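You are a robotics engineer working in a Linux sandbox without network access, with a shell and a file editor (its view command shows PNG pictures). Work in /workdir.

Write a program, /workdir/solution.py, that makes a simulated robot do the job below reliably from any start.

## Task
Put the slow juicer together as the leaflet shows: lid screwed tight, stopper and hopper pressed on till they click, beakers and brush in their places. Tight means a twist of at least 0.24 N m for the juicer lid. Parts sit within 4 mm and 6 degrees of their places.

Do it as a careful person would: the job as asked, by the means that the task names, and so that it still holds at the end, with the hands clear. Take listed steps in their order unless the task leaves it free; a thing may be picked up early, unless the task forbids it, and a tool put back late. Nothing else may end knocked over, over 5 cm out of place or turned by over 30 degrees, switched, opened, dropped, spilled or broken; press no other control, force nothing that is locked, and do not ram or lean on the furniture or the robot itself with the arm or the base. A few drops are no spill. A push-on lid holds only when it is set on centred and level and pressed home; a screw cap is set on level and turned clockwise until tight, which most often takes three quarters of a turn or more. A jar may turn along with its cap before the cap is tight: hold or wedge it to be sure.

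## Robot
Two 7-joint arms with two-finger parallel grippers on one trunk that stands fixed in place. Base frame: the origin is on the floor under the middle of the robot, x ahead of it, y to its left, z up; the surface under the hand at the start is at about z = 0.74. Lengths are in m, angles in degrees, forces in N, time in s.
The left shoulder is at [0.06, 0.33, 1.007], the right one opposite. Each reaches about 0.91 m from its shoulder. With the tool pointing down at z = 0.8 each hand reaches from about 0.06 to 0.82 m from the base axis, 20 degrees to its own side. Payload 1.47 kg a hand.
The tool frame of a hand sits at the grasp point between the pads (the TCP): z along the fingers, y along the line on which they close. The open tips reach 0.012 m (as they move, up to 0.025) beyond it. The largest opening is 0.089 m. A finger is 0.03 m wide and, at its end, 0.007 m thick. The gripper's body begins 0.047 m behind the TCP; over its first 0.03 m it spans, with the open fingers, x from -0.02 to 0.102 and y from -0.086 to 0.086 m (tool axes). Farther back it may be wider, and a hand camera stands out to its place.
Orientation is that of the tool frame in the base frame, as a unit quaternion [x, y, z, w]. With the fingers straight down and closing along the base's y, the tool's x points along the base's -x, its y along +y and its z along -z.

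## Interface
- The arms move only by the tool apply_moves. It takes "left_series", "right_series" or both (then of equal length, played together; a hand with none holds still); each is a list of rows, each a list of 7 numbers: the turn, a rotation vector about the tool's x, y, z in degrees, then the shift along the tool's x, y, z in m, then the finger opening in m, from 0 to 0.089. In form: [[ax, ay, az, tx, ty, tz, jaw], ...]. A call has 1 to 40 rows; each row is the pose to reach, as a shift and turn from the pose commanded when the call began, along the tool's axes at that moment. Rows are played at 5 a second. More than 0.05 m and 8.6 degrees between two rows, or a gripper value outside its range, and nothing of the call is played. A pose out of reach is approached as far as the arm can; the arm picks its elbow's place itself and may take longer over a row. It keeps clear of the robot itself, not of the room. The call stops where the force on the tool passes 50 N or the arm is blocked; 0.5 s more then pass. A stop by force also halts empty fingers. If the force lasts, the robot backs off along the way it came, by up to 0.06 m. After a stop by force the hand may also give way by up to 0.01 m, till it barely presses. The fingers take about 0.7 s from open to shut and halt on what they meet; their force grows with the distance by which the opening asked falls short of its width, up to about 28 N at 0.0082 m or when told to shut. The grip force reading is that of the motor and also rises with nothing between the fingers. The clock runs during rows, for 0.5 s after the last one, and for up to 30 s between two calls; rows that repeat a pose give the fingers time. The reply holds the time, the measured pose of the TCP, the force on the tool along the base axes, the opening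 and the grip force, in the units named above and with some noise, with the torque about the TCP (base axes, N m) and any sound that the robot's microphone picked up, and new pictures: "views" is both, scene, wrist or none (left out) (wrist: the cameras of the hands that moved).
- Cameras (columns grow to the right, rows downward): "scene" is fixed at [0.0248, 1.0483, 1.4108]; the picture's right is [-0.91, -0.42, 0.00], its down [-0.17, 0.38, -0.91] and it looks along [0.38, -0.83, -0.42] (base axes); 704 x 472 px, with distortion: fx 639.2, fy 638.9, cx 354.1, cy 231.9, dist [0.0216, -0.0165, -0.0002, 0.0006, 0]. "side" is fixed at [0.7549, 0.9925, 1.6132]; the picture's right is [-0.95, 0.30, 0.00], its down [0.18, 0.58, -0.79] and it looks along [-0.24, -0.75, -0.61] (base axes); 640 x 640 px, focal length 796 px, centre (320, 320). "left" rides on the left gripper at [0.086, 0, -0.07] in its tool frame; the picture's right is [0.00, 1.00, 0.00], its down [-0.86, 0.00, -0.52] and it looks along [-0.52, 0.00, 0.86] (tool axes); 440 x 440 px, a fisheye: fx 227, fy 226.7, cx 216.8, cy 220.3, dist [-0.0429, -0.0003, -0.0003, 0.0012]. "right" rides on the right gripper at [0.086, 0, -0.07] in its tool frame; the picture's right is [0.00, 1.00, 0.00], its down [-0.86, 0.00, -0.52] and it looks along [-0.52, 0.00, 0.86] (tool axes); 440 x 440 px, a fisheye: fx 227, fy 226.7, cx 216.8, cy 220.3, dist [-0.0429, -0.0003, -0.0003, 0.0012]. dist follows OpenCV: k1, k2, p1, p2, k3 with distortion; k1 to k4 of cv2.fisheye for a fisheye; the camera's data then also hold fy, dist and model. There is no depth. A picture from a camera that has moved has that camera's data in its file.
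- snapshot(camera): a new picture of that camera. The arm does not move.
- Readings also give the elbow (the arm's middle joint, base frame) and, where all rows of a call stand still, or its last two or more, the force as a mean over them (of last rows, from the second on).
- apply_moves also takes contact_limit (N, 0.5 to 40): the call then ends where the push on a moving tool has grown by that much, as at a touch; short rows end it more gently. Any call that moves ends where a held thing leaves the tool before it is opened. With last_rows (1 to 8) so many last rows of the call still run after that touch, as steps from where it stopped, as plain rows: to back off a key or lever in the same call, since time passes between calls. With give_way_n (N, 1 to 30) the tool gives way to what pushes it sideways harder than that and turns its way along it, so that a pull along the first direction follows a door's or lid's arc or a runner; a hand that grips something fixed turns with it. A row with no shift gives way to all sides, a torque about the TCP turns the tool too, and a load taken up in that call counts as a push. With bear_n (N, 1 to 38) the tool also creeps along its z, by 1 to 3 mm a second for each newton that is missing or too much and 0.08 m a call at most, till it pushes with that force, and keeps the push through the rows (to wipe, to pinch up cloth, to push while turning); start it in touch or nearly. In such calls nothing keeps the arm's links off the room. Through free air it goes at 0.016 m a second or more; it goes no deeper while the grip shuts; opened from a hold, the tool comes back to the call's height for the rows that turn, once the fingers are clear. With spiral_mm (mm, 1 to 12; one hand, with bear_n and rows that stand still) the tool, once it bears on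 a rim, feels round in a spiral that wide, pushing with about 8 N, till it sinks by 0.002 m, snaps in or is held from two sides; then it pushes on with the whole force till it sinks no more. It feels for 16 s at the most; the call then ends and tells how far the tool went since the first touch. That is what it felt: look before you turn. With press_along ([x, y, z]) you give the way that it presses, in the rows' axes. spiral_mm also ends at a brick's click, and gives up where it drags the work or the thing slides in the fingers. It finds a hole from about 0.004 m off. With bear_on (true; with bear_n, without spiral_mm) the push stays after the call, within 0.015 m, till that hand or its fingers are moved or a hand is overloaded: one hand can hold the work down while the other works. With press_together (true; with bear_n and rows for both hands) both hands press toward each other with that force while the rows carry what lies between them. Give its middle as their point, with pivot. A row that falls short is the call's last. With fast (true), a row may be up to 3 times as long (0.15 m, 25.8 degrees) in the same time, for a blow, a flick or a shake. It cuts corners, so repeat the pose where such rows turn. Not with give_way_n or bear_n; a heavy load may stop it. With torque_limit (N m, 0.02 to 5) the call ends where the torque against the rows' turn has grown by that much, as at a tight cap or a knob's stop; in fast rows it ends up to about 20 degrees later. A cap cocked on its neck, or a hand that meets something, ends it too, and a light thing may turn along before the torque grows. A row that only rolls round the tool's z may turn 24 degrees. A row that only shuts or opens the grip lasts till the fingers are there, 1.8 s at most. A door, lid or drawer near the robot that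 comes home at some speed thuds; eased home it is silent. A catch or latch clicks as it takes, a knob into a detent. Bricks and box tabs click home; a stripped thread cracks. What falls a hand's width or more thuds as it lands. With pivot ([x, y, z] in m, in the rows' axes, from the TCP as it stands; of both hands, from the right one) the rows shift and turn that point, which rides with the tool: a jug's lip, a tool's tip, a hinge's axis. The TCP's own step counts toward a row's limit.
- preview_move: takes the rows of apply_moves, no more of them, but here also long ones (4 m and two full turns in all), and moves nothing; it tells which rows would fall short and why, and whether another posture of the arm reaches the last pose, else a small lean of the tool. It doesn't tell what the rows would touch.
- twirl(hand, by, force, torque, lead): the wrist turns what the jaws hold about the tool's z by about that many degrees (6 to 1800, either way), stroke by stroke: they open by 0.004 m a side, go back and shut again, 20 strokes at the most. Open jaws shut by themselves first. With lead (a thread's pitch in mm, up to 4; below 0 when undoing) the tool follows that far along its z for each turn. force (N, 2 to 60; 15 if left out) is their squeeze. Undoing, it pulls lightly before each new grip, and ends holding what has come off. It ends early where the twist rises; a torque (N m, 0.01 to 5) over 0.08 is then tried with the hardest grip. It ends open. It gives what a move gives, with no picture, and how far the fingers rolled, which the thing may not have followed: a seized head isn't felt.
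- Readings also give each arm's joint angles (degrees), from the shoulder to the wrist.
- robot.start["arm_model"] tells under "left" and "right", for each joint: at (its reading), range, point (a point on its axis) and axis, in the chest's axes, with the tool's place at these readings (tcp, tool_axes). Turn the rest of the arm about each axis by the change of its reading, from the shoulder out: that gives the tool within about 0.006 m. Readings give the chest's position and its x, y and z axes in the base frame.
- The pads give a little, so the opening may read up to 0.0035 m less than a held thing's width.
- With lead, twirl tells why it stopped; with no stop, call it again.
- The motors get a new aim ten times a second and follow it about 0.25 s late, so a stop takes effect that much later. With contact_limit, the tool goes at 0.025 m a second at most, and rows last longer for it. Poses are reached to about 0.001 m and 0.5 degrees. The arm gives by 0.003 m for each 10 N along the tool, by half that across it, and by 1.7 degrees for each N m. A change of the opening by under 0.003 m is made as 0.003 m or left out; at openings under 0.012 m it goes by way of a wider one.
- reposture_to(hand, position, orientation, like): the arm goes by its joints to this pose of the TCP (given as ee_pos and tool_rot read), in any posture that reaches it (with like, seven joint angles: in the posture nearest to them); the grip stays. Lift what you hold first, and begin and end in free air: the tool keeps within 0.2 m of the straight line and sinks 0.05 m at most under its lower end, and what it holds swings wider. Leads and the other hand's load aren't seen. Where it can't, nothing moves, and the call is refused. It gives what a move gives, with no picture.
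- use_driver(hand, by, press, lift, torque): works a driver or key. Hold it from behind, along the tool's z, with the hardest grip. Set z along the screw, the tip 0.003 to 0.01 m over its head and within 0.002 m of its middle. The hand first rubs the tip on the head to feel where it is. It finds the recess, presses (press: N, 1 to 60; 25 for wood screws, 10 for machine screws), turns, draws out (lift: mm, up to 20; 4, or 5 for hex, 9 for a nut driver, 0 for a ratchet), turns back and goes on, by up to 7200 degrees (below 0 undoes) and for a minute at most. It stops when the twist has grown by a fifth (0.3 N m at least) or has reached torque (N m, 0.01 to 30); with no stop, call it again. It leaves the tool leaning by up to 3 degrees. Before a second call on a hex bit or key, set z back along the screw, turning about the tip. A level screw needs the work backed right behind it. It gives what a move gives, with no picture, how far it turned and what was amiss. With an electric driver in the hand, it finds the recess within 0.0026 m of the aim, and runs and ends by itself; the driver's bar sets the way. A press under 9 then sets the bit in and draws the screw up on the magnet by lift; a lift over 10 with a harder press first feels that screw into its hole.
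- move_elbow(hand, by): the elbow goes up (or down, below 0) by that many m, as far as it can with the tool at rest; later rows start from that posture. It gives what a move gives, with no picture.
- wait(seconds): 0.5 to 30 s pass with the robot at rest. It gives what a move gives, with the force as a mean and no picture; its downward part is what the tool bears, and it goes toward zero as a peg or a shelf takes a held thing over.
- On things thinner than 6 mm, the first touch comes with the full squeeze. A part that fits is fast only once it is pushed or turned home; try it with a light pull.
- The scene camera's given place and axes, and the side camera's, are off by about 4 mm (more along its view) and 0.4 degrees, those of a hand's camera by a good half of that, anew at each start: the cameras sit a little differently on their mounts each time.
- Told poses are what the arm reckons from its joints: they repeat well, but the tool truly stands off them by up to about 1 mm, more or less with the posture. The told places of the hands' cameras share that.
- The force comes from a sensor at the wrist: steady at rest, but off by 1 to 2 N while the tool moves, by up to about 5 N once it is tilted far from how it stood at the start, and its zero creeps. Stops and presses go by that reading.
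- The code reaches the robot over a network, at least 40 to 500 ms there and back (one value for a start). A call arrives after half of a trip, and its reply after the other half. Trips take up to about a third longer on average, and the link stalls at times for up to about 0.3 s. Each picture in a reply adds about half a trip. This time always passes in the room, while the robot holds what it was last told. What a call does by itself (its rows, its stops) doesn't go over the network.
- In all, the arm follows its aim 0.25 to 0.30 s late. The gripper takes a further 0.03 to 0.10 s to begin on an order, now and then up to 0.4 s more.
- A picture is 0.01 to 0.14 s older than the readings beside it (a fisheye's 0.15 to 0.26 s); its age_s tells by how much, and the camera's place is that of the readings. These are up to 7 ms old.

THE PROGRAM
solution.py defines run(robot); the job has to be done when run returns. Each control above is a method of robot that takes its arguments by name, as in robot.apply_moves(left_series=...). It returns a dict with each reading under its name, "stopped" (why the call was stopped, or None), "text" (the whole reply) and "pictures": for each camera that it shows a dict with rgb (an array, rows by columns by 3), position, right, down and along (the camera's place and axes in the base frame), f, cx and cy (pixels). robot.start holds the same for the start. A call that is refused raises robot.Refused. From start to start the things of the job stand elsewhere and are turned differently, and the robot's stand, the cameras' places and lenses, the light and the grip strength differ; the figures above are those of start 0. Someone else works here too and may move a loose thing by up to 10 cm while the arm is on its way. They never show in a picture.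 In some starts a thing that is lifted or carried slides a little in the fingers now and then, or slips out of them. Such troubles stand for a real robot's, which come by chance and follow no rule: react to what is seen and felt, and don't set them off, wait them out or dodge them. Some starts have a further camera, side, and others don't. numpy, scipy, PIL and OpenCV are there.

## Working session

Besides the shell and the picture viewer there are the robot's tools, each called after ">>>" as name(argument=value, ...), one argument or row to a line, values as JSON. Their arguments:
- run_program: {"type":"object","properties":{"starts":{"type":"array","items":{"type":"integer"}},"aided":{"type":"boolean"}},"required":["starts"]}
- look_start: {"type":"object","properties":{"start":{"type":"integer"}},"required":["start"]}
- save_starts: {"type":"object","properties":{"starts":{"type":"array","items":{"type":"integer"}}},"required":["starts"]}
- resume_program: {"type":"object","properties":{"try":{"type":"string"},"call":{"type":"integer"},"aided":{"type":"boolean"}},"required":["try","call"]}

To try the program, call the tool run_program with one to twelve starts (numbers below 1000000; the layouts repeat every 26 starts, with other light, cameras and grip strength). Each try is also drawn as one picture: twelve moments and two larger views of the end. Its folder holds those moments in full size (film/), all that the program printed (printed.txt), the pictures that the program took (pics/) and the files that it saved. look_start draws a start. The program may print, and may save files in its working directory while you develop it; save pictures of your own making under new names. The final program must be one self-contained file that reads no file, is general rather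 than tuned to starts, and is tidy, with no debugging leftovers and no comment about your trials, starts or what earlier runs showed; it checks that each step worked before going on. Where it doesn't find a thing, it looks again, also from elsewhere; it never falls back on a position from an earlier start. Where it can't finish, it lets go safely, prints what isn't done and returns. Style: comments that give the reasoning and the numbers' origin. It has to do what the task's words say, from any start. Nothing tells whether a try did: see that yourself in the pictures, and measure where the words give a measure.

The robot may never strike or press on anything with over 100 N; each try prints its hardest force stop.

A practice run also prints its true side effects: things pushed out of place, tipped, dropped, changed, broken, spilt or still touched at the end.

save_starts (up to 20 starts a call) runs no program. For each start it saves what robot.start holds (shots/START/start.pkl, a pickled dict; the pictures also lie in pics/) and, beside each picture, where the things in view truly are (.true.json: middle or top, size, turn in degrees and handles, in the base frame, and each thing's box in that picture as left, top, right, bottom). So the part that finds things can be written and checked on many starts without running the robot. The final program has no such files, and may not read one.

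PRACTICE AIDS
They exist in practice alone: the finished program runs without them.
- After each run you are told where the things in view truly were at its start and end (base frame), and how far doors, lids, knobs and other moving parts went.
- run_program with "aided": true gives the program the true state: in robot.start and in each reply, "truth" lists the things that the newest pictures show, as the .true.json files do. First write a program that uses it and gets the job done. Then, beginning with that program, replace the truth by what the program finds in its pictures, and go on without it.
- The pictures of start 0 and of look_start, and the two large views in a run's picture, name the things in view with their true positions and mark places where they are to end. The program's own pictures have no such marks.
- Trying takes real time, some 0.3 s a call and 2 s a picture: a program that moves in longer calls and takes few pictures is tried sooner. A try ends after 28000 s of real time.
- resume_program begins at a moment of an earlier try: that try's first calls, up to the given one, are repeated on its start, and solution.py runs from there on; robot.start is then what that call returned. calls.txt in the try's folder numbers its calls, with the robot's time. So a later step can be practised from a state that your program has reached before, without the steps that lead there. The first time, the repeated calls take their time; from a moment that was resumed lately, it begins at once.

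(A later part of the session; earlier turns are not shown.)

```bash
cd /workdir && ls -la . src dev && wc -l src/* && cat dev/build.sh
```

```text
.:
total 144
drwxr-xr-x  9 agent agent   4096 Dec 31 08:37 .
drwxr-xr-x 22 root  root    4096 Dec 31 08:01 ..
drwxr-xr-x  2 agent agent   4096 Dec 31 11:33 dev
drwxr-xr-x  2 agent agent   4096 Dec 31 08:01 pics
drwxr-xr-x 21 agent agent   4096 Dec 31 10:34 runs
drwxr-xr-x 28 agent agent   4096 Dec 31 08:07 shots
-rw-r--r--  1 agent agent 102922 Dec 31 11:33 solution.py
drwxr-xr-x  2 agent agent   4096 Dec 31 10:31 src
drwxr-xr-x  3 agent agent   4096 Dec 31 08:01 start0
drwxr-xr-x  2 agent agent   4096 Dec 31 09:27 v

dev:
total 152
drwxr-xr-x 2 agent agent 4096 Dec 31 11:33 .
drwxr-xr-x 9 agent agent 4096 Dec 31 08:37 ..
-rwxr-xr-x 1 agent agent  189 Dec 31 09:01 build.sh
-rw-r--r-- 1 agent agent  815 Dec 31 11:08 c2.py
-rw-r--r-- 1 agent agent  419 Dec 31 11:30 col.py
-rw-r--r-- 1 agent agent 4609 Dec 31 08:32 common.py
-rw-r--r-- 1 agent agent 1167 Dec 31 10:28 d1.py
-rw-r--r-- 1 agent agent  565 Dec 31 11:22 ed.py
-rwxr-xr-x 1 agent agent  258 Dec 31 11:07 ev.sh
-rw-r--r-- 1 agent agent  817 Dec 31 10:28 f1.py
-rw-r--r-- 1 agent agent 2437 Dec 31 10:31 fake.py
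-rw-r--r-- 1 agent agent 1143 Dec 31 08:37 g1.py
-rw-r--r-- 1 agent agent  865 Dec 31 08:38 g2.py
-rw-r--r-- 1 agent agent 1707 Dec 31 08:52 g3.py
-rw-r--r-- 1 agent agent  793 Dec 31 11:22 gal.py
-rw-r--r-- 1 agent agent 5685 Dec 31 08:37 geo_fit.py
-rw-r--r-- 1 agent agent 5772 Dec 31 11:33 hooks.py
-rw-r--r-- 1 agent agent 1492 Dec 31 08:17 kin0.py
-rw-r--r-- 1 agent agent 2647 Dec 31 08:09 lib0.py
-rw-r--r-- 1 agent agent 1939 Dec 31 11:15 m1.py
-rw-r--r-- 1 agent agent  482 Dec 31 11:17 m2.py
-rw-r--r-- 1 agent agent 1366 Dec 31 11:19 m3.py
-rw-r--r-- 1 agent agent  484 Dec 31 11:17 mounts.py
-rw-r--r-- 1 agent agent  773 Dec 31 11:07 moved.py
-rw-r--r-- 1 agent agent  783 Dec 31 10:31 p1.py
-rwxr-xr-x 1 agent agent  381 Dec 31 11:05 pr.sh
-rw-r--r-- 1 agent agent  231 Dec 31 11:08 raw.py
-rw-r--r-- 1 agent agent  658 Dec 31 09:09 resume.py
-rw-r--r-- 1 agent agent  743 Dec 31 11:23 s2.py
-rw-r--r-- 1 agent agent 2843 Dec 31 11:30 sfit.py
-rw-r--r-- 1 agent agent 1921 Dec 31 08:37 shapes_try.py
-rw-r--r-- 1 agent agent 2338 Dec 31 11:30 show.py
-rw-r--r-- 1 agent agent  998 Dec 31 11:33 stat.py
-rw-r--r-- 1 agent agent 1215 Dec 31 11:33 sv.py
-rw-r--r-- 1 agent agent  599 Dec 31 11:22 zoom.py

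src:
total 124
drwxr-xr-x 2 agent agent  4096 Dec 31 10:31 .
drwxr-xr-x 9 agent agent  4096 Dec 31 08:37 ..
-rw-r--r-- 1 agent agent 11540 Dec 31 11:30 10_geometry.py
-rw-r--r-- 1 agent agent  7975 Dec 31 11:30 20_body.py
-rw-r--r-- 1 agent agent  8913 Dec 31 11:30 30_parts.py
-rw-r--r-- 1 agent agent 12006 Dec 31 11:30 40_sight.py
-rw-r--r-- 1 agent agent  8917 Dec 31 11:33 45_search.py
-rw-r--r-- 1 agent agent  3584 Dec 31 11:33 50_world.py
-rw-r--r-- 1 agent agent 12330 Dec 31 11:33 60_arm.py
-rw-r--r-- 1 agent agent  8810 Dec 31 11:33 65_plans.py
-rw-r--r-- 1 agent agent 10057 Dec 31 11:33 68_scout.py
-rw-r--r-- 1 agent agent 13018 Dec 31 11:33 70_job.py
  283 src/10_geometry.py
  152 src/20_body.py
  147 src/30_parts.py
  235 src/40_sight.py
  169 src/45_search.py
   70 src/50_world.py
  253 src/60_arm.py
  175 src/65_plans.py
  203 src/68_scout.py
  288 src/70_job.py
 1975 total
#!/bin/sh
# build.sh [dev [extra.py]]
cd /workdir; cat src/*.py > solution.py
if [ "$1" = dev ]; then cat dev/hooks.py $2 >> solution.py; fi
python -c "import solution"; rm -rf __pycache__
```

```bash
cd /workdir && cat src/10_geometry.py src/20_body.py
```

```text
import re
from collections import Counter, namedtuple
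from copy import copy
from functools import cache
from itertools import product

import cv2
import numpy as np
from scipy.sparse.csgraph import dijkstra
from scipy.spatial import KDTree
from scipy.spatial.transform import Rotation

TABLE = 0.74                      # height of the table top, as the task gives it
UP = np.array([0.0, 0.0, 1.0])
MM = 0.001


# ---------------------------------------------------------------------------
# Poses: 4 x 4 matrices in metres; angles are degrees unless a name says not
# ---------------------------------------------------------------------------

def pose(p=(0.0, 0.0, 0.0), R=None):
    T = np.eye(4)
    T[:3, 3] = p
    if R is not None:
        T[:3, :3] = R
    return T


def shift(x=0.0, y=0.0, z=0.0):
    return pose((x, y, z))


def turn(axis, angle):
    """A turn about the x, y or z axis."""
    i, j = {"x": (1, 2), "y": (2, 0), "z": (0, 1)}[axis]
    c, s = np.cos(np.radians(angle)), np.sin(np.radians(angle))
    T = np.eye(4)
    T[i, i], T[i, j], T[j, i], T[j, j] = c, -s, s, c
    return T


def small(v):
    """The pose of a shift v[:3] and a rotation vector v[3:] (radians), or a stack of them."""
    if v.ndim == 1:
        return pose(v[:3], cv2.Rodrigues(v[3:])[0])
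    T = np.tile(np.eye(4), (len(v), 1, 1))
    T[:, :3, :3], T[:, :3, 3] = Rotation.from_rotvec(v[:, 3:]).as_matrix(), v[:, :3]
    return T


def inverse(T):
    return np.linalg.inv(T)


def carry(T, points):
    """Points moved by a pose, or by each of a stack of poses."""
    return points @ np.swapaxes(T[..., :3, :3], -1, -2) + T[..., None, :3, 3]


def norm(v):
    return np.sqrt(np.sum(np.square(v), axis=-1))


def unit(v):
    return v / (norm(v)[..., None] + 1e-12)


def wrap(angle, period=360.0):
    return (angle + period / 2) % period - period / 2


def yaw_of(T):
    return np.degrees(np.arctan2(T[1, 0] - T[0, 1], T[0, 0] + T[1, 1]))


def tilt_of(T):
    return np.degrees(np.arccos(np.clip(T[2, 2], -1, 1)))


def standing(x, y, yaw=0.0):
    return shift(x, y, TABLE) @ turn("z", yaw)


def between(A, B, share):
    """The pose so far along the straight way from A to B."""
    spin = Rotation.from_matrix(A[:3, :3].T @ B[:3, :3]).as_rotvec()
    return pose(A[:3, 3] + share * (B[:3, 3] - A[:3, 3]),
                A[:3, :3] @ cv2.Rodrigues(spin * share)[0])


def apart(A, B):
    """Distance and angle between two poses."""
    cosine = (np.trace(A[:3, :3].T @ B[:3, :3]) - 1) / 2
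    return norm(A[:3, 3] - B[:3, 3]), np.degrees(np.arccos(np.clip(cosine, -1, 1)))


# ---------------------------------------------------------------------------
# Solids. One description serves for the edges that a camera should see, for
# what hides them, and for the clearance of the hands.
# ---------------------------------------------------------------------------

class Lathe:
    """A solid of revolution about z from its (radius, height) outline in mm.

    A corner with a third number, 0, is rounded or inside: it shows only as an outline.
    """
    CELL, PAD = 0.4 * MM, 0.012

    def __init__(self, outline, at=(0, 0)):
        self.corners = np.array([c[:2] for c in outline]) * MM
        self.sharp = np.array([len(c) == 2 and c[0] > 0 for c in outline])
        self.walls = np.roll(self.corners, -1, 0) - self.corners
        self.at = np.array([at[0], at[1], 0.0]) * MM
        self.low = np.array([-self.PAD, self.corners[:, 1].min() - self.PAD])
        self.high = self.corners.max(0) + self.PAD
        cols, rows = np.ceil((self.high - self.low) / self.CELL).astype(int) + 2
        drawn = self.corners.copy()
        drawn[drawn[:, 0] == 0, 0] = -2 * self.PAD     # the axis is no surface
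        inside = np.zeros((rows, cols), np.uint8)
        cv2.fillPoly(inside, [np.round((drawn - self.low) / self.CELL).astype(np.int32)], 1)
        out, deep = (cv2.distanceTransform(m, cv2.DIST_L2, cv2.DIST_MASK_PRECISE)
                     for m in (1 - inside, inside))
        self.table = (out - np.maximum(deep - 1, 0)) * self.CELL

    def distance(self, P):
        r = np.hypot(P[..., 0] - self.at[0], P[..., 1] - self.at[1])
        rc, zc = np.minimum(r, self.high[0]), np.clip(P[..., 2], self.low[1], self.high[1])
        near = self.table[((zc - self.low[1]) / self.CELL + 0.5).astype(int),
                          ((rc - self.low[0]) / self.CELL + 0.5).astype(int)]
        beyond = np.hypot(r - rc, P[..., 2] - zc)
        return np.where(beyond > 0, np.sqrt(near ** 2 + beyond * (beyond + 2 * self.PAD)), near)

    def ring(self, r, z, step):
        a = np.linspace(0, 2 * np.pi, max(12, int(2 * np.pi * r / step)), endpoint=False)
        c, s = np.cos(a), np.sin(a)
        return np.c_[r * c, r * s, np.full_like(a, z)] + self.at, np.c_[-s, c, 0 * a]

    def edges(self, eye, step):
        """Points and directions of the sharp rims and of the outline seen from eye."""
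        def faces(wall, P):
            normals = unit((P - self.at) * [1, 1, 0]) * wall[1] - UP * wall[0]
            return np.sum(normals * (eye - P), 1) > 0

        found, (x, y, height) = [], eye - self.at
        for (r, z), sharp, before, wall in zip(self.corners, self.sharp,
                                               np.roll(self.walls, 1, 0), self.walls):
            if sharp or r > 0 and before[0] * wall[1] > before[1] * wall[0]:
                P, D = self.ring(r, z, step)
                shown = sharp | (faces(before, P) != faces(wall, P))
                found.append((P[shown], D[shown]))
            count = round(1.5 * norm(wall) / step)
            if wall[1] <= 0 or not count:                   # outer walls run upward
                continue
            cosine = (r + (height - z) * wall[0] / wall[1]) / (np.hypot(x, y) + 1e-9)
            for side in (1, -1) if abs(cosine) < 1 else ():
                a = np.arctan2(y, x) + side * np.arccos(cosine)
                out = np.array([np.cos(a), np.sin(a), 0])
                line, share = out * wall[0] + UP * wall[1], (np.arange(count)[:, None] + 0.5) / count
                found.append((self.at + out * r + UP * z + share * line, np.tile(unit(line), (count, 1))))
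        return found

    def skin(self, step):
        rings = []
        for a, b in zip(self.corners, np.roll(self.corners, -1, 0)):
            if a[0] > 0 or b[0] > 0:
                count = int(np.ceil(norm(b - a) / step))
                rings += [self.ring(*(a + (b - a) * k / count), step)[0] for k in range(count)]
        return np.vstack(rings)


class Block:
    """A box from its x, y and z ranges in mm."""

    def __init__(self, x, y, z, yaw=0, sharp=True):
        low, high = np.array([x, y, z], float).T * MM
        self.half, self.sharp = (high - low) / 2, sharp
        self.T = turn("z", yaw) @ pose((low + high) / 2)

    def distance(self, P):
        d = np.abs((P - self.T[:3, 3]) @ self.T[:3, :3]) - self.half
        deepest = np.maximum(np.maximum(d[..., 0], d[..., 1]), d[..., 2])
        return norm(np.maximum(d, 0)) + np.minimum(deepest, 0)

    def edges(self, eye, step):
        found = []
        for k in range(3 if self.sharp else 0):
            count = int(2 * self.half[k] / step)
            for a, b in ((1, 1), (1, -1), (-1, 1), (-1, -1)) if count else ():
                P = np.tile(np.roll([0.0, a, b], k), (count, 1))
                P[:, k] = (2 * np.arange(count) + 2) / (count + 1) - 1
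                found.append((carry(self.T, P * self.half), np.tile(self.T[:3, k], (count, 1))))
        return found

    def skin(self, step):
        axes = [np.linspace(-1, 1, int(np.ceil(2 * h / step)) + 1) for h in self.half]
        P = np.stack(np.meshgrid(*axes), -1).reshape(-1, 3)
        return carry(self.T, P[np.abs(P).max(1) == 1] * self.half)


class Coil:
    """A round bead wound counter-clockwise about z between two (radius, height) in mm."""

    def __init__(self, first, last, turns, bead):
        self.first, self.rise = np.array(first) * MM, np.subtract(last, first) * MM
        self.turns, self.bead = turns, bead * MM

    def core(self, share):
        r, z = (self.first[k] + share * self.rise[k] for k in (0, 1))
        a = 2 * np.pi * self.turns * share
        return np.stack([r * np.cos(a), r * np.sin(a), z], -1)

    def distance(self, P):
        part_turn = np.arctan2(P[..., 1], P[..., 0]) / (2 * np.pi) % 1
        winding = np.round((P[..., 2] - self.first[1]) / self.rise[1] * self.turns - part_turn)
        winding = np.clip(winding, 0, np.floor(self.turns - part_turn))
        return norm(P - self.core((winding + part_turn) / self.turns)) - self.bead

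    def along(self, step):
        length = np.pi * self.turns * (2 * self.first[0] + self.rise[0])
        P = self.core(np.linspace(0, 1, int(length / step)))
        return P, unit(np.gradient(P, axis=0))

    def edges(self, eye, step):
        P, D = self.along(step)
        across = self.bead * unit(np.cross(D, eye - P))
        return [(P + across, D), (P - across, D)]

    def skin(self, step):
        P = self.along(step)[0]
        return P + self.bead * unit(P * [1, 1, 0])


class Solid:
    """A union of lathes, blocks and coils."""

    def __init__(self, *pieces):
        self.pieces = pieces
        self.points = self.skin(0.012)
        self.middle = (self.points.min(0) + self.points.max(0)) / 2
        self.size = norm(self.points - self.middle).max()
        self.height = self.points[:, 2].max()

    def distance(self, P):
        """Signed distance of points in the solid's own frame; below 0 inside."""
        return np.minimum.reduce([piece.distance(P) for piece in self.pieces])

    def skin(self, step):
        """Points all over the surface, about one step apart."""
        P = np.vstack([piece.skin(step) for piece in self.pieces])
        P = P[np.argsort(-norm(P - P.mean(0)))]          # keep the outermost of each cell
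        return P[np.unique(np.round(P / (0.7 * step)), axis=0, return_index=True)[1]]

    def hides(self, P, eye):
        """Whether the solid lies between each point and the eye (rays stepped by distance)."""
        way, length = unit(eye - P), norm(eye - P)
        nearest = np.sum((self.middle - P) * way, -1)
        gone = np.maximum(1.2 * MM, nearest - self.size)
        length = np.minimum(length, nearest + self.size)
        hidden = np.zeros(len(P), bool)
        live = np.flatnonzero(norm(P + nearest[:, None] * way - self.middle) < self.size)
        while len(live := live[gone[live] < length[live]]):
            ahead = gone[live, None] + np.arange(6) * 1.2 * MM
            d = self.distance(P[live, None] + ahead[..., None] * way[live, None])
            hidden[live] = d.min(1) < -0.3 * MM
            gone[live] = ahead[:, -1] + np.maximum(d[:, -1], 1.2 * MM)
            live = live[~hidden[live]]
        return hidden

    def edges(self, eye, step):
        """Points and directions of the edges that show from eye, in the solid's frame."""
        found = [edge for piece in self.pieces for edge in piece.edges(eye, step)]
        P, D = (np.vstack(part) for part in zip(*found))
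        shown = (self.distance(P) > -0.5 * MM) & ~self.hides(P, eye)
        return P[shown], D[shown]

    def lowest(self, T):
        return carry(T, self.points)[..., 2].min(-1)

    def resting(self, tilt):
        """The pose in which the solid rests on the table at this tilt, its middle over the origin."""
        T = turn("y", tilt) @ shift(z=-self.middle[2])
        return shift(z=TABLE - carry(T, self.skin(3 * MM))[:, 2].min()) @ T


# ---------------------------------------------------------------------------
# The robot's body: kinematics, and balls that cover hand and arm
# ---------------------------------------------------------------------------

OPEN = 0.089
CAMERA_AT = np.array([0.086, 0.0, -0.07])
POINT_DOWN = turn("y", 180)               # fingers down, camera on the robot's side
# The pads of the open fingers (mm, tool frame), measured in the hands' pictures.
OPEN_PADS = Solid(*[Block((-14.3, 14.3), (44.6, 53.3), (-28.2, 10.7), yaw) for yaw in (0, 180)])


def tip_depth(jaw):
    """How far the tips reach beyond the TCP: they swing on 55 mm links, 12 to 25 mm."""
    return np.sqrt(0.055 ** 2 - (jaw / 2 - 0.009) ** 2) - 0.030


def row_of_balls(a, b, count):
    return np.linspace(a, b, count)


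def finger_balls(jaw):
    """Balls (x, y, z, radius in the tool frame) over both fingers and their links."""
    y, z = jaw / 2 / MM, tip_depth(jaw) / MM
    side = np.vstack(
        [row_of_balls((-13, y + 3.5, z - back, 3.5), (13, y + 3.5, z - back, 3.5), 5)
         for back in (3, 13, 24, 35)]
        + [row_of_balls((x, y + 6, z - 12, 4), (x, y + 10, z - 44, 8), 4) for x in (-8, 8)]
        + [row_of_balls((0, y + 18, z - 52, 9), (0, y + 33, z - 78, 9), 3)])
    return np.vstack([side, side * [1, -1, 1, 1]]) * MM


PALM_BALLS = np.vstack(
    [row_of_balls((x, -41, -57, 12), (x, 41, -57, 12), 6) for x in (-12, 12)]
    + [row_of_balls((0, -27, -80, 31), (0, 27, -80, 31), 3),
       row_of_balls((0, -17, -112, 36), (0, 17, -112, 36), 2),
       row_of_balls((0, 0, -140, 42), (0, 0, -255, 44), 5),
       [(0, 42, -160, 14)],                                              # cable gland
       row_of_balls((-48, -10, -90, 15), (-48, 10, -90, 15), 2),         # box on the back
       row_of_balls((-48, -10, -107, 15), (-48, 10, -107, 15), 2),
       row_of_balls((45, 0, -113, 8), (70, 0, -94, 8), 3),               # camera's rod
       [(88, 0, -78, 21)]]) * MM                                         # camera

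HAND_HULL = np.array([(0, -35, -20, 50), (0, 35, -20, 50), (0, 0, -90, 66), (0, 0, -170, 56),
                      (78, 0, -84, 34)]) * MM                            # the same, roughly


def hand_balls(jaw):
    return np.vstack([finger_balls(jaw), PALM_BALLS])


# Balls over the links, measured in the fixed cameras' pictures. Each set hangs on one
# hinge: (index of the hinge, index of the roll joint along the link, balls), a ball being
# (forward, outward along the hinge, along the link, radius) in mm from the hinge's point.
LINK_BALLS = (
    (1, 2, [(0, -65, 0, 62), (0, -70, 70, 52), (0, -55, 135, 56), (0, 0, 160, 58)]),
    (3, 2, [(-45, -10, -55, 54), (0, 0, 0, 54)]),
    (3, 4, [(0, 64, 0, 50), (40, 66, 50, 44), (72, 60, 105, 46), (78, -5, 120, 52),
            (78, 10, 185, 50)]),
    (5, 4, [(0, 20, -105, 48), (0, 45, -55, 44), (0, 48, 0, 46), (0, -5, 0, 48)]),
)
COLUMN = 0.066                            # radius of the pillar under each shoulder
LEVERS = np.array([0.5, 0.7, 0.4, 0.5, 0.3, 0.35, 0.1])     # hand's travel for a radian of a joint


class Chain:
    """Kinematics of one arm, for many postures at a time (radians, shape n x 7)."""

    def __init__(self, start, side):
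        model = start["arm_model"][side]
        chest = pose(start["chest position"], np.array(start["chest axes"]).T)
        self.rest = np.radians(model["at"])
        self.low, self.high = np.radians(model["range"]).T
        self.points = carry(chest, np.array(model["point"]))
        self.axes = unit(np.array(model["axis"]) @ chest[:3, :3].T)
        tool = chest @ pose(model["tcp"], np.array(model["tool_axes"]).T)
        self.tool = pose(tool[:3, 3], Rotation.from_matrix(tool[:3, :3]).as_matrix())
        self.cross = np.array([np.cross(np.eye(3), a) for a in self.axes])
        self.shoulder = self.points[1]
        self.sense = np.sign(self.axes[0, 2])       # the left arm is the right one's mirror image

    def forward(self, q):
        """Tool poses, and a point on and the axis of each joint."""
        R, t = np.tile(np.eye(3), (len(q), 1, 1)), np.zeros((len(q), 3))
        points, axes = np.empty((2, len(q), 7, 3))
        for i, K in enumerate(self.cross):
            points[:, i], axes[:, i] = R @ self.points[i] + t, R @ self.axes[i]
            a = (q[:, i] - self.rest[i])[:, None, None]
            R = R @ (np.eye(3) + np.sin(a) * K + (1 - np.cos(a)) * (K @ K))
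            t = points[:, i] - R @ self.points[i]
        T = np.tile(np.eye(4), (len(q), 1, 1))
        T[:, :3, :3], T[:, :3, 3] = R, t
        return T @ self.tool, points, axes

    def solve(self, q, goals, swivel=None, rounds=5):
        """Postures that reach the goals from q, and whether they do.

        Without swivel the joints change as little as they can, which is how the robot
        itself follows rows. With it, the elbow leans so many radians to the arm's left.
        """
        for _ in range(rounds):
            T, points, axes = self.forward(q)
            spin = Rotation.from_matrix(goals[:, :3, :3] @ np.swapaxes(T[:, :3, :3], 1, 2))
            miss = np.hstack([goals[:, :3, 3] - T[:, :3, 3], 0.3 * spin.as_rotvec()])
            J = np.concatenate([np.cross(axes, T[:, None, :3, 3] - points), 0.3 * axes], 2)
            if swivel is not None:
                elbow, wrist = points[:, 3] - self.shoulder, points[:, 5] - self.shoulder
                left = unit(np.cross(UP, wrist))
                across = (np.cos(swivel)[:, None] * left
                          - np.sin(swivel)[:, None] * np.cross(unit(wrist), left))
                share = np.sum(elbow * wrist, 1) / np.sum(wrist * wrist, 1)
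                rate = np.cross(axes, points[:, 3:4] - points) * (np.arange(7) < 3)[:, None]
                rate -= (share[:, None, None] * np.cross(axes, points[:, 5:6] - points)
                         * (np.arange(7) < 4)[:, None])
                J = np.concatenate([J, rate @ across[:, :, None]], 2)
                miss = np.c_[miss, -np.sum(across * elbow, 1)]
            error = norm(miss)
            if error.max() < 0.05 * MM:
                break
            damping = (1e-5 + 0.1 * error ** 2)[:, None, None] * np.eye(miss.shape[1])
            step = (J @ np.linalg.solve(np.swapaxes(J, 1, 2) @ J + damping, miss[..., None]))[..., 0]
            q = q + step / np.maximum(1, np.abs(step).max(1) / 0.5)[:, None]
        return q, error < 0.7 * MM

    def postures(self, goals, swivel):
        """Elbow-up postures for the goals, with the last joint within its one turn."""
        away = goals[:, :3, 3] - 0.25 * goals[:, :3, 2] - self.shoulder
        q = np.tile(np.radians([0.0, 25, 0, 95, 0, 60, 0]), (len(goals), 1))
        q[:, 0] = self.sense * (np.arctan2(away[:, 1], away[:, 0]) + swivel)
        q[:, 2] = -self.sense * swivel
        rest = np.swapaxes(self.forward(q)[0], 1, 2)[:, :3, :3] @ goals[:, :3, :3]
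        q[:, 6] = self.sense * np.arctan2(rest[:, 1, 0] - rest[:, 0, 1], rest[:, 0, 0] + rest[:, 1, 1])
        q, reached = self.solve(q, goals, swivel, rounds=22)
        q[:, 6] = wrap(q[:, 6], 2 * np.pi)
        return q, reached & self.easy(q)

    def easy(self, q):
        """Off the joints' ends, and off the straight elbow, which lies at 23 degrees."""
        spare = np.minimum(q - self.low, self.high - q).min(-1)
        return (spare > np.radians(7)) & (q[..., 3] > np.radians(34))

    def link_balls(self, points, axes):
        """Middles (n x k x 3) and radii of the balls over the arm's links."""
        middles, radii = [], []
        for hinge, roll, balls in LINK_BALLS:
            balls = np.array(balls) * MM
            y, z = axes[:, hinge], self.sense * axes[:, roll]
            frame = np.stack([np.cross(y, z) * (1 if roll == 2 else -1), -self.sense * y, z], 1)
            middles.append(points[:, None, hinge] + balls[:, :3] @ frame)
            radii.append(balls[:, 3])
        return np.concatenate(middles, 1), np.concatenate(radii)
```

```bash
cd /workdir && cat src/30_parts.py
```

```text
# ---------------------------------------------------------------------------
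# The juicer. Shapes (mm) and colours were measured in close pictures, places
# follow the leaflet. A part's frame is at the middle of its foot, z up; the
# base's and the bowl's x runs from JUICE to PULP.
# ---------------------------------------------------------------------------

AROUND = np.arange(0, 360, 15)            # sides from which a part may be taken
SPINS = np.array([turn("z", side) for side in AROUND])


class Grip:
    """Where the pads take a part (mm), and all the tool poses that do so.

    The pads close along y on the point (0, out, height), with their tips `bite` beyond it.
    A part too wide for the jaws is taken by its wall, which may lean. The tool may pitch
    about the closing line, as this leaves the pads flat on the part; the first pitch is best.
    Height and bite may be given for each pitch.
    """

    def __init__(self, width, height, bite, pitches=(0, 15, 30, 45), out=0, lean=0, spare=20):
        self.width, self.open = width * MM, min(OPEN, (width + spare) * MM)
        self.pivot = shift(z=tip_depth(self.width) - 10 * MM)        # what a part swings about
        self.by_wall = out > 0
        styles = [(rank, shift(0, out * MM, z * MM) @ turn("x", -lean) @ turn("z", flip)
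                   @ turn("y", sign * pitch) @ POINT_DOWN @ shift(z=deep * MM - tip_depth(self.width)))
                  for rank, (pitch, z, deep) in enumerate(np.broadcast(pitches, height, bite))
                  for sign in ((1, -1) if pitch else (1,)) for flip in ((0, 180) if out else (0,))]
        self.rank = np.repeat([rank for rank, _ in styles], len(AROUND))
        self.tools = np.vstack([SPINS @ tool for _, tool in styles])


class Part:
    """One part of the juicer.

    colour: brightness, red over green and blue over green, as logs of the ratio to the table's.
    grips: the usual one, then one for when it has fallen over, with the pads off the table.
    host, place: what it fits on, and where in that part's frame (mm). Heights over that place
    (mm): free, where it is clear of everything; meets, where it first has to fit; proud, where
    it rests until it is fastened; drop, where the fingers run out of room and let go.
    period: the turn after which it looks the same, 0 if it is round.
    tilts: those at which it can rest on the table, the likeliest first.
    """

    def __init__(self, name, colour, pieces, grips=(), host=None, place=(0, 0, 0),
                 free=0, meets=0, proud=0, drop=0, period=0, tilts=(0,)):
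        self.name, self.colour, self.grips, self.period = name, np.array(colour), grips, period
        self.host, self.place = host, pose(np.array(place) * MM)
        self.free, self.meets, self.proud, self.drop = np.array([free, meets, proud, drop]) * MM
        self.solid = Solid(*pieces)
        self.body = Solid(*(p for p in pieces if isinstance(p, Coil)
                            or isinstance(p, Lathe) and not p.at.any()))       # less lugs and ribs
        self.rests = [self.body.resting(tilt) if tilt else standing(0, 0) for tilt in tilts]


BEAKER_RING = [(31, 9, 0), (34, 9, 0), (34, 17.6), (31, 17.6)]
BASE = Part("base", (-1.1, 0.98, 0), [
    Block((-139.6, 139.6), (-77, 77), (0, 10)),
    Lathe([(0, 9), (56.9, 10.6), (53.8, 95.6), (54.5, 104), (29.8, 104, 0), (29.8, 109.2),
           (5, 109.2, 0), (5, 149), (0, 151)]),
    Lathe(BEAKER_RING, (96, 0)), Lathe(BEAKER_RING, (-96, 0)),
    Lathe([(8.9, 10, 0), (12.7, 10.6), (12.7, 40), (8.9, 40)], (56, -60.3)),
    Block((-17.3, 17.3), (46.5, 72), (10, 109)),
    Block((-17, -8), (57.5, 73), (109, 134)), Block((8, 17), (57.5, 73), (109, 134))],
    period=360)
BEAKER = [Lathe([(0, 0), (28.5, 0), (29, 70), (26, 70), (26, 3, 0), (0, 3)])]
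BEAKER_GRIPS = [Grip(58, 52, 10), Grip(58, (40, 35, 30, 25), 10, (60, 90, 120, 135))]
JUICE = Part("juice beaker", (0, 0.01, -0.03), BEAKER, BEAKER_GRIPS,
             BASE, (-96, 0, 12), free=26, meets=6, tilts=(0, 90, 180))
PULP = Part("pulp beaker", (-0.65, -0.5, -0.5), BEAKER, BEAKER_GRIPS,
            BASE, (96, 0, 12), free=26, meets=6, tilts=(0, 90, 180))
SIEVE = Part("foam sieve", (-0.15, 0, 0.03), [
    Lathe([(0, 0), (21, 0), (24.5, 17, 0), (29.5, 17.5), (29.5, 27), (21.8, 27), (21.8, 17),
           (18, 2, 0), (0, 2)])],
    [Grip(59, 22, 6), Grip(59, (22, 6.5, 6.5), 9, (70, 120, 135))],
    JUICE, (0, 0, 52), free=38, meets=18, drop=4, tilts=(0, 64, 180))
BOWL = Part("juicing bowl", (-0.35, -0.05, 0.05), [
    Lathe([(6, 0, 0), (52, 0), (52, 12), (52, 62), (49, 62), (49, 12.5), (6, 12.5)]),
    Block((-86, -50), (-10.7, 10.7), (8, 21)), Block((50, 81.2), (-13.5, 13.5), (11, 25.6)),
    Block((-6.1, 6.1), (50, 70.7), (14.5, 27.5)),
    Lathe([(0, 21), (3.8, 21), (3.8, 31), (0, 31)], (-74.4, 0))],
    [Grip(5, 50, (12, 12, 8, 3), out=49.5)],
    BASE, (0, 0, 105), free=66, meets=46, period=360, tilts=(0, 90))
STOPPER = Part("spout stopper", (-0.35, 0.25, 0.45), [
    Lathe([(0, 0), (8.8, 0), (8.8, 14, 0), (10.3, 17, 0), (10.3, 21), (5, 22, 0), (0, 22)])],
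    [Grip(21, 18, 11), Grip(20, (7, 11, 13), (-5.5, 6, -5.5), (45, 90, 135))],
    BOWL, (-74.4, 0, 21.5), free=30, meets=10, proud=1.5, tilts=(0, 85, 180))
WIPER = Part("wiper frame", (-0.4, 0.55, -0.47), [
    Lathe([(40, 0), (46.5, 0), (46.5, 8), (40, 8)]), Lathe([(42, 47), (48, 47), (48, 61), (42, 61)]),
    *[Block((42, 46.5), (-4.5, 4.5), (8, 47), yaw) for yaw in (45, 135, 225, 315)]],
    [Grip(8, 54, 9, out=44), Grip(8, 4, 9, (135, 150), out=43)],
    BOWL, (0, 0, 12.5), free=70, meets=50, drop=6, period=90, tilts=(0, 88, 180))
STRAINER = Part("strainer cone", (-0.75, 0, 0.01), [
    Lathe([(6, 0, 0), (26.5, 0), (39, 56, 0), (40.7, 56), (40.7, 71), (37, 71), (37, 56),
           (23.5, 3), (6, 3, 0)])],
    [Grip(81, 64, 6, (0, 6, 20, 35, 60)), Grip(63, 10, 6, (90, 120, 135))],
    BASE, (0, 0, 117.5), free=80, meets=34, drop=6, tilts=(0, 76, 180))
AUGER = Part("auger", (-0.8, 0.31, -0.31), [
    Lathe([(0, 0), (18.9, 0), (18.1, 14, 0), (17.3, 54.5, 0), (15.7, 59.5, 0), (11, 65.5, 0),
           (10.5, 84), (0, 84)]),
    Coil((16, 9.8), (27.2, 54.3), 2.25, 3.7), Coil((10.5, 11.3), (22.2, 55.8), 2.25, 2.2)],
    [Grip(22, 76, (8, 6, 3, 0)), Grip(22, 80, 8, (60, 80))],
    BASE, (0, 0, 120.5), free=87, meets=30, period=360, tilts=(0, 78))
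LID = Part("juicer lid", (-0.52, -0.01, 0.04), [
    Lathe([(52, 0, 0), (56, 0), (56, 14), (54, 14, 0), (53.5, 35), (50.5, 39.5), (20.5, 40, 0),
           (20.5, 95), (17.4, 95), (17.4, 37, 0), (50, 34, 0)])],
    [Grip(42, 78, 10), Grip(42, 72, 8, (60, 75, 90, 115))],
    BOWL, (0, 0, 52.3), free=66, meets=12, proud=2, tilts=(0, 119))
HOPPER = Part("juicer hopper", (0.05, 0.02, -0.03), [
    Lathe([(21.5, 0), (25.5, 0), (25.5, 14, 0), (27, 16, 0), (45, 42), (42, 42), (24, 17),
           (17.5, 17), (17.5, 14, 0), (21.5, 14, 0)])],
    [Grip(4, 34, (8, 6, 4, 2), out=38, lean=35, spare=16), Grip(52, -2, 8, (120, 135))],
    LID, (0, 0, 80.7), free=34, meets=14, proud=1.5, tilts=(0, 65, 180))
PUSHER = Part("food pusher", (-1.1, 0, 0), [
    Lathe([(0, 0), (15.3, 0), (15.3, 46, 0), (21.3, 46), (21.3, 50), (11.6, 50, 0), (11.6, 82, 0),
           (14.1, 87, 0), (14.1, 92.8), (11, 96, 0), (0, 96)])],
    [Grip(28, 89, 12), Grip(28, 80, (0, 3, 9), (45, 60, 90))],
    HOPPER, (0, 0, -28), free=86, meets=45, tilts=(0, 83, 100))
# The brush lies flat and has to stand, so the hand leans 45 degrees one way, then the other.
BRUSH = Part("cleaning brush", (-0.32, -0.35, 0.48), [
    Lathe([(0, 0), (6.9, 0), (7.8, 24, 0), (7.8, 61, 0), (6.6, 78, 0), (0, 78)]),
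    Block((-6.6, 6.6), (-5.7, 2.4), (76, 112)), Block((-4.9, 4.9), (2.4, 13.6), (80, 110))],
    [Grip(16, 47, -7, (45, 55, 35)), Grip(16, 47, (5, 0), (90, 70))],
    BASE, (56, -60.3, 12), free=48, meets=30, period=360, tilts=(90,))
BRUSH_HEAD = Grip(20, 98, 0, (40, 25, 55), spare=16)

STEPS = (JUICE, PULP, SIEVE, BOWL, STOPPER, WIPER, STRAINER, AUGER, LID, HOPPER, PUSHER, BRUSH)

Touches = namedtuple("Touches", "tools rank jaw")


def fingertips(point, jaw, leans, spins, toe=0, sides=AROUND):
    """Tool poses that set the fingertips on a point (mm) turned round a part's axis.

    A leaning tool touches with its lower edge, which is toe mm off its middle.
    """
    choices = list(product(sides, leans, spins))
    tools = [turn("z", side) @ pose(np.array(point) * MM) @ turn("y", lean)
             @ shift(x=-toe * MM * (lean > 0)) @ turn("z", spin) @ POINT_DOWN
             @ shift(z=-tip_depth(jaw)) for side, lean, spin in choices]
    return Touches(np.array(tools), np.array([lean / 10 for _, lean, _ in choices]), jaw)


ON_STOPPER = fingertips((0, 0, 22), 0, (0, 15, 25), (90, 270), toe=6)
ON_HOPPER = fingertips((0, 0, 42), 0.08, (0, 10), (0, 180), toe=14)       # a tip on each side
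ON_BOWL = fingertips((51.5, 0, 62), 0, (20, 30, 40), (0, 180), sides=range(-90, 91, 15))
```

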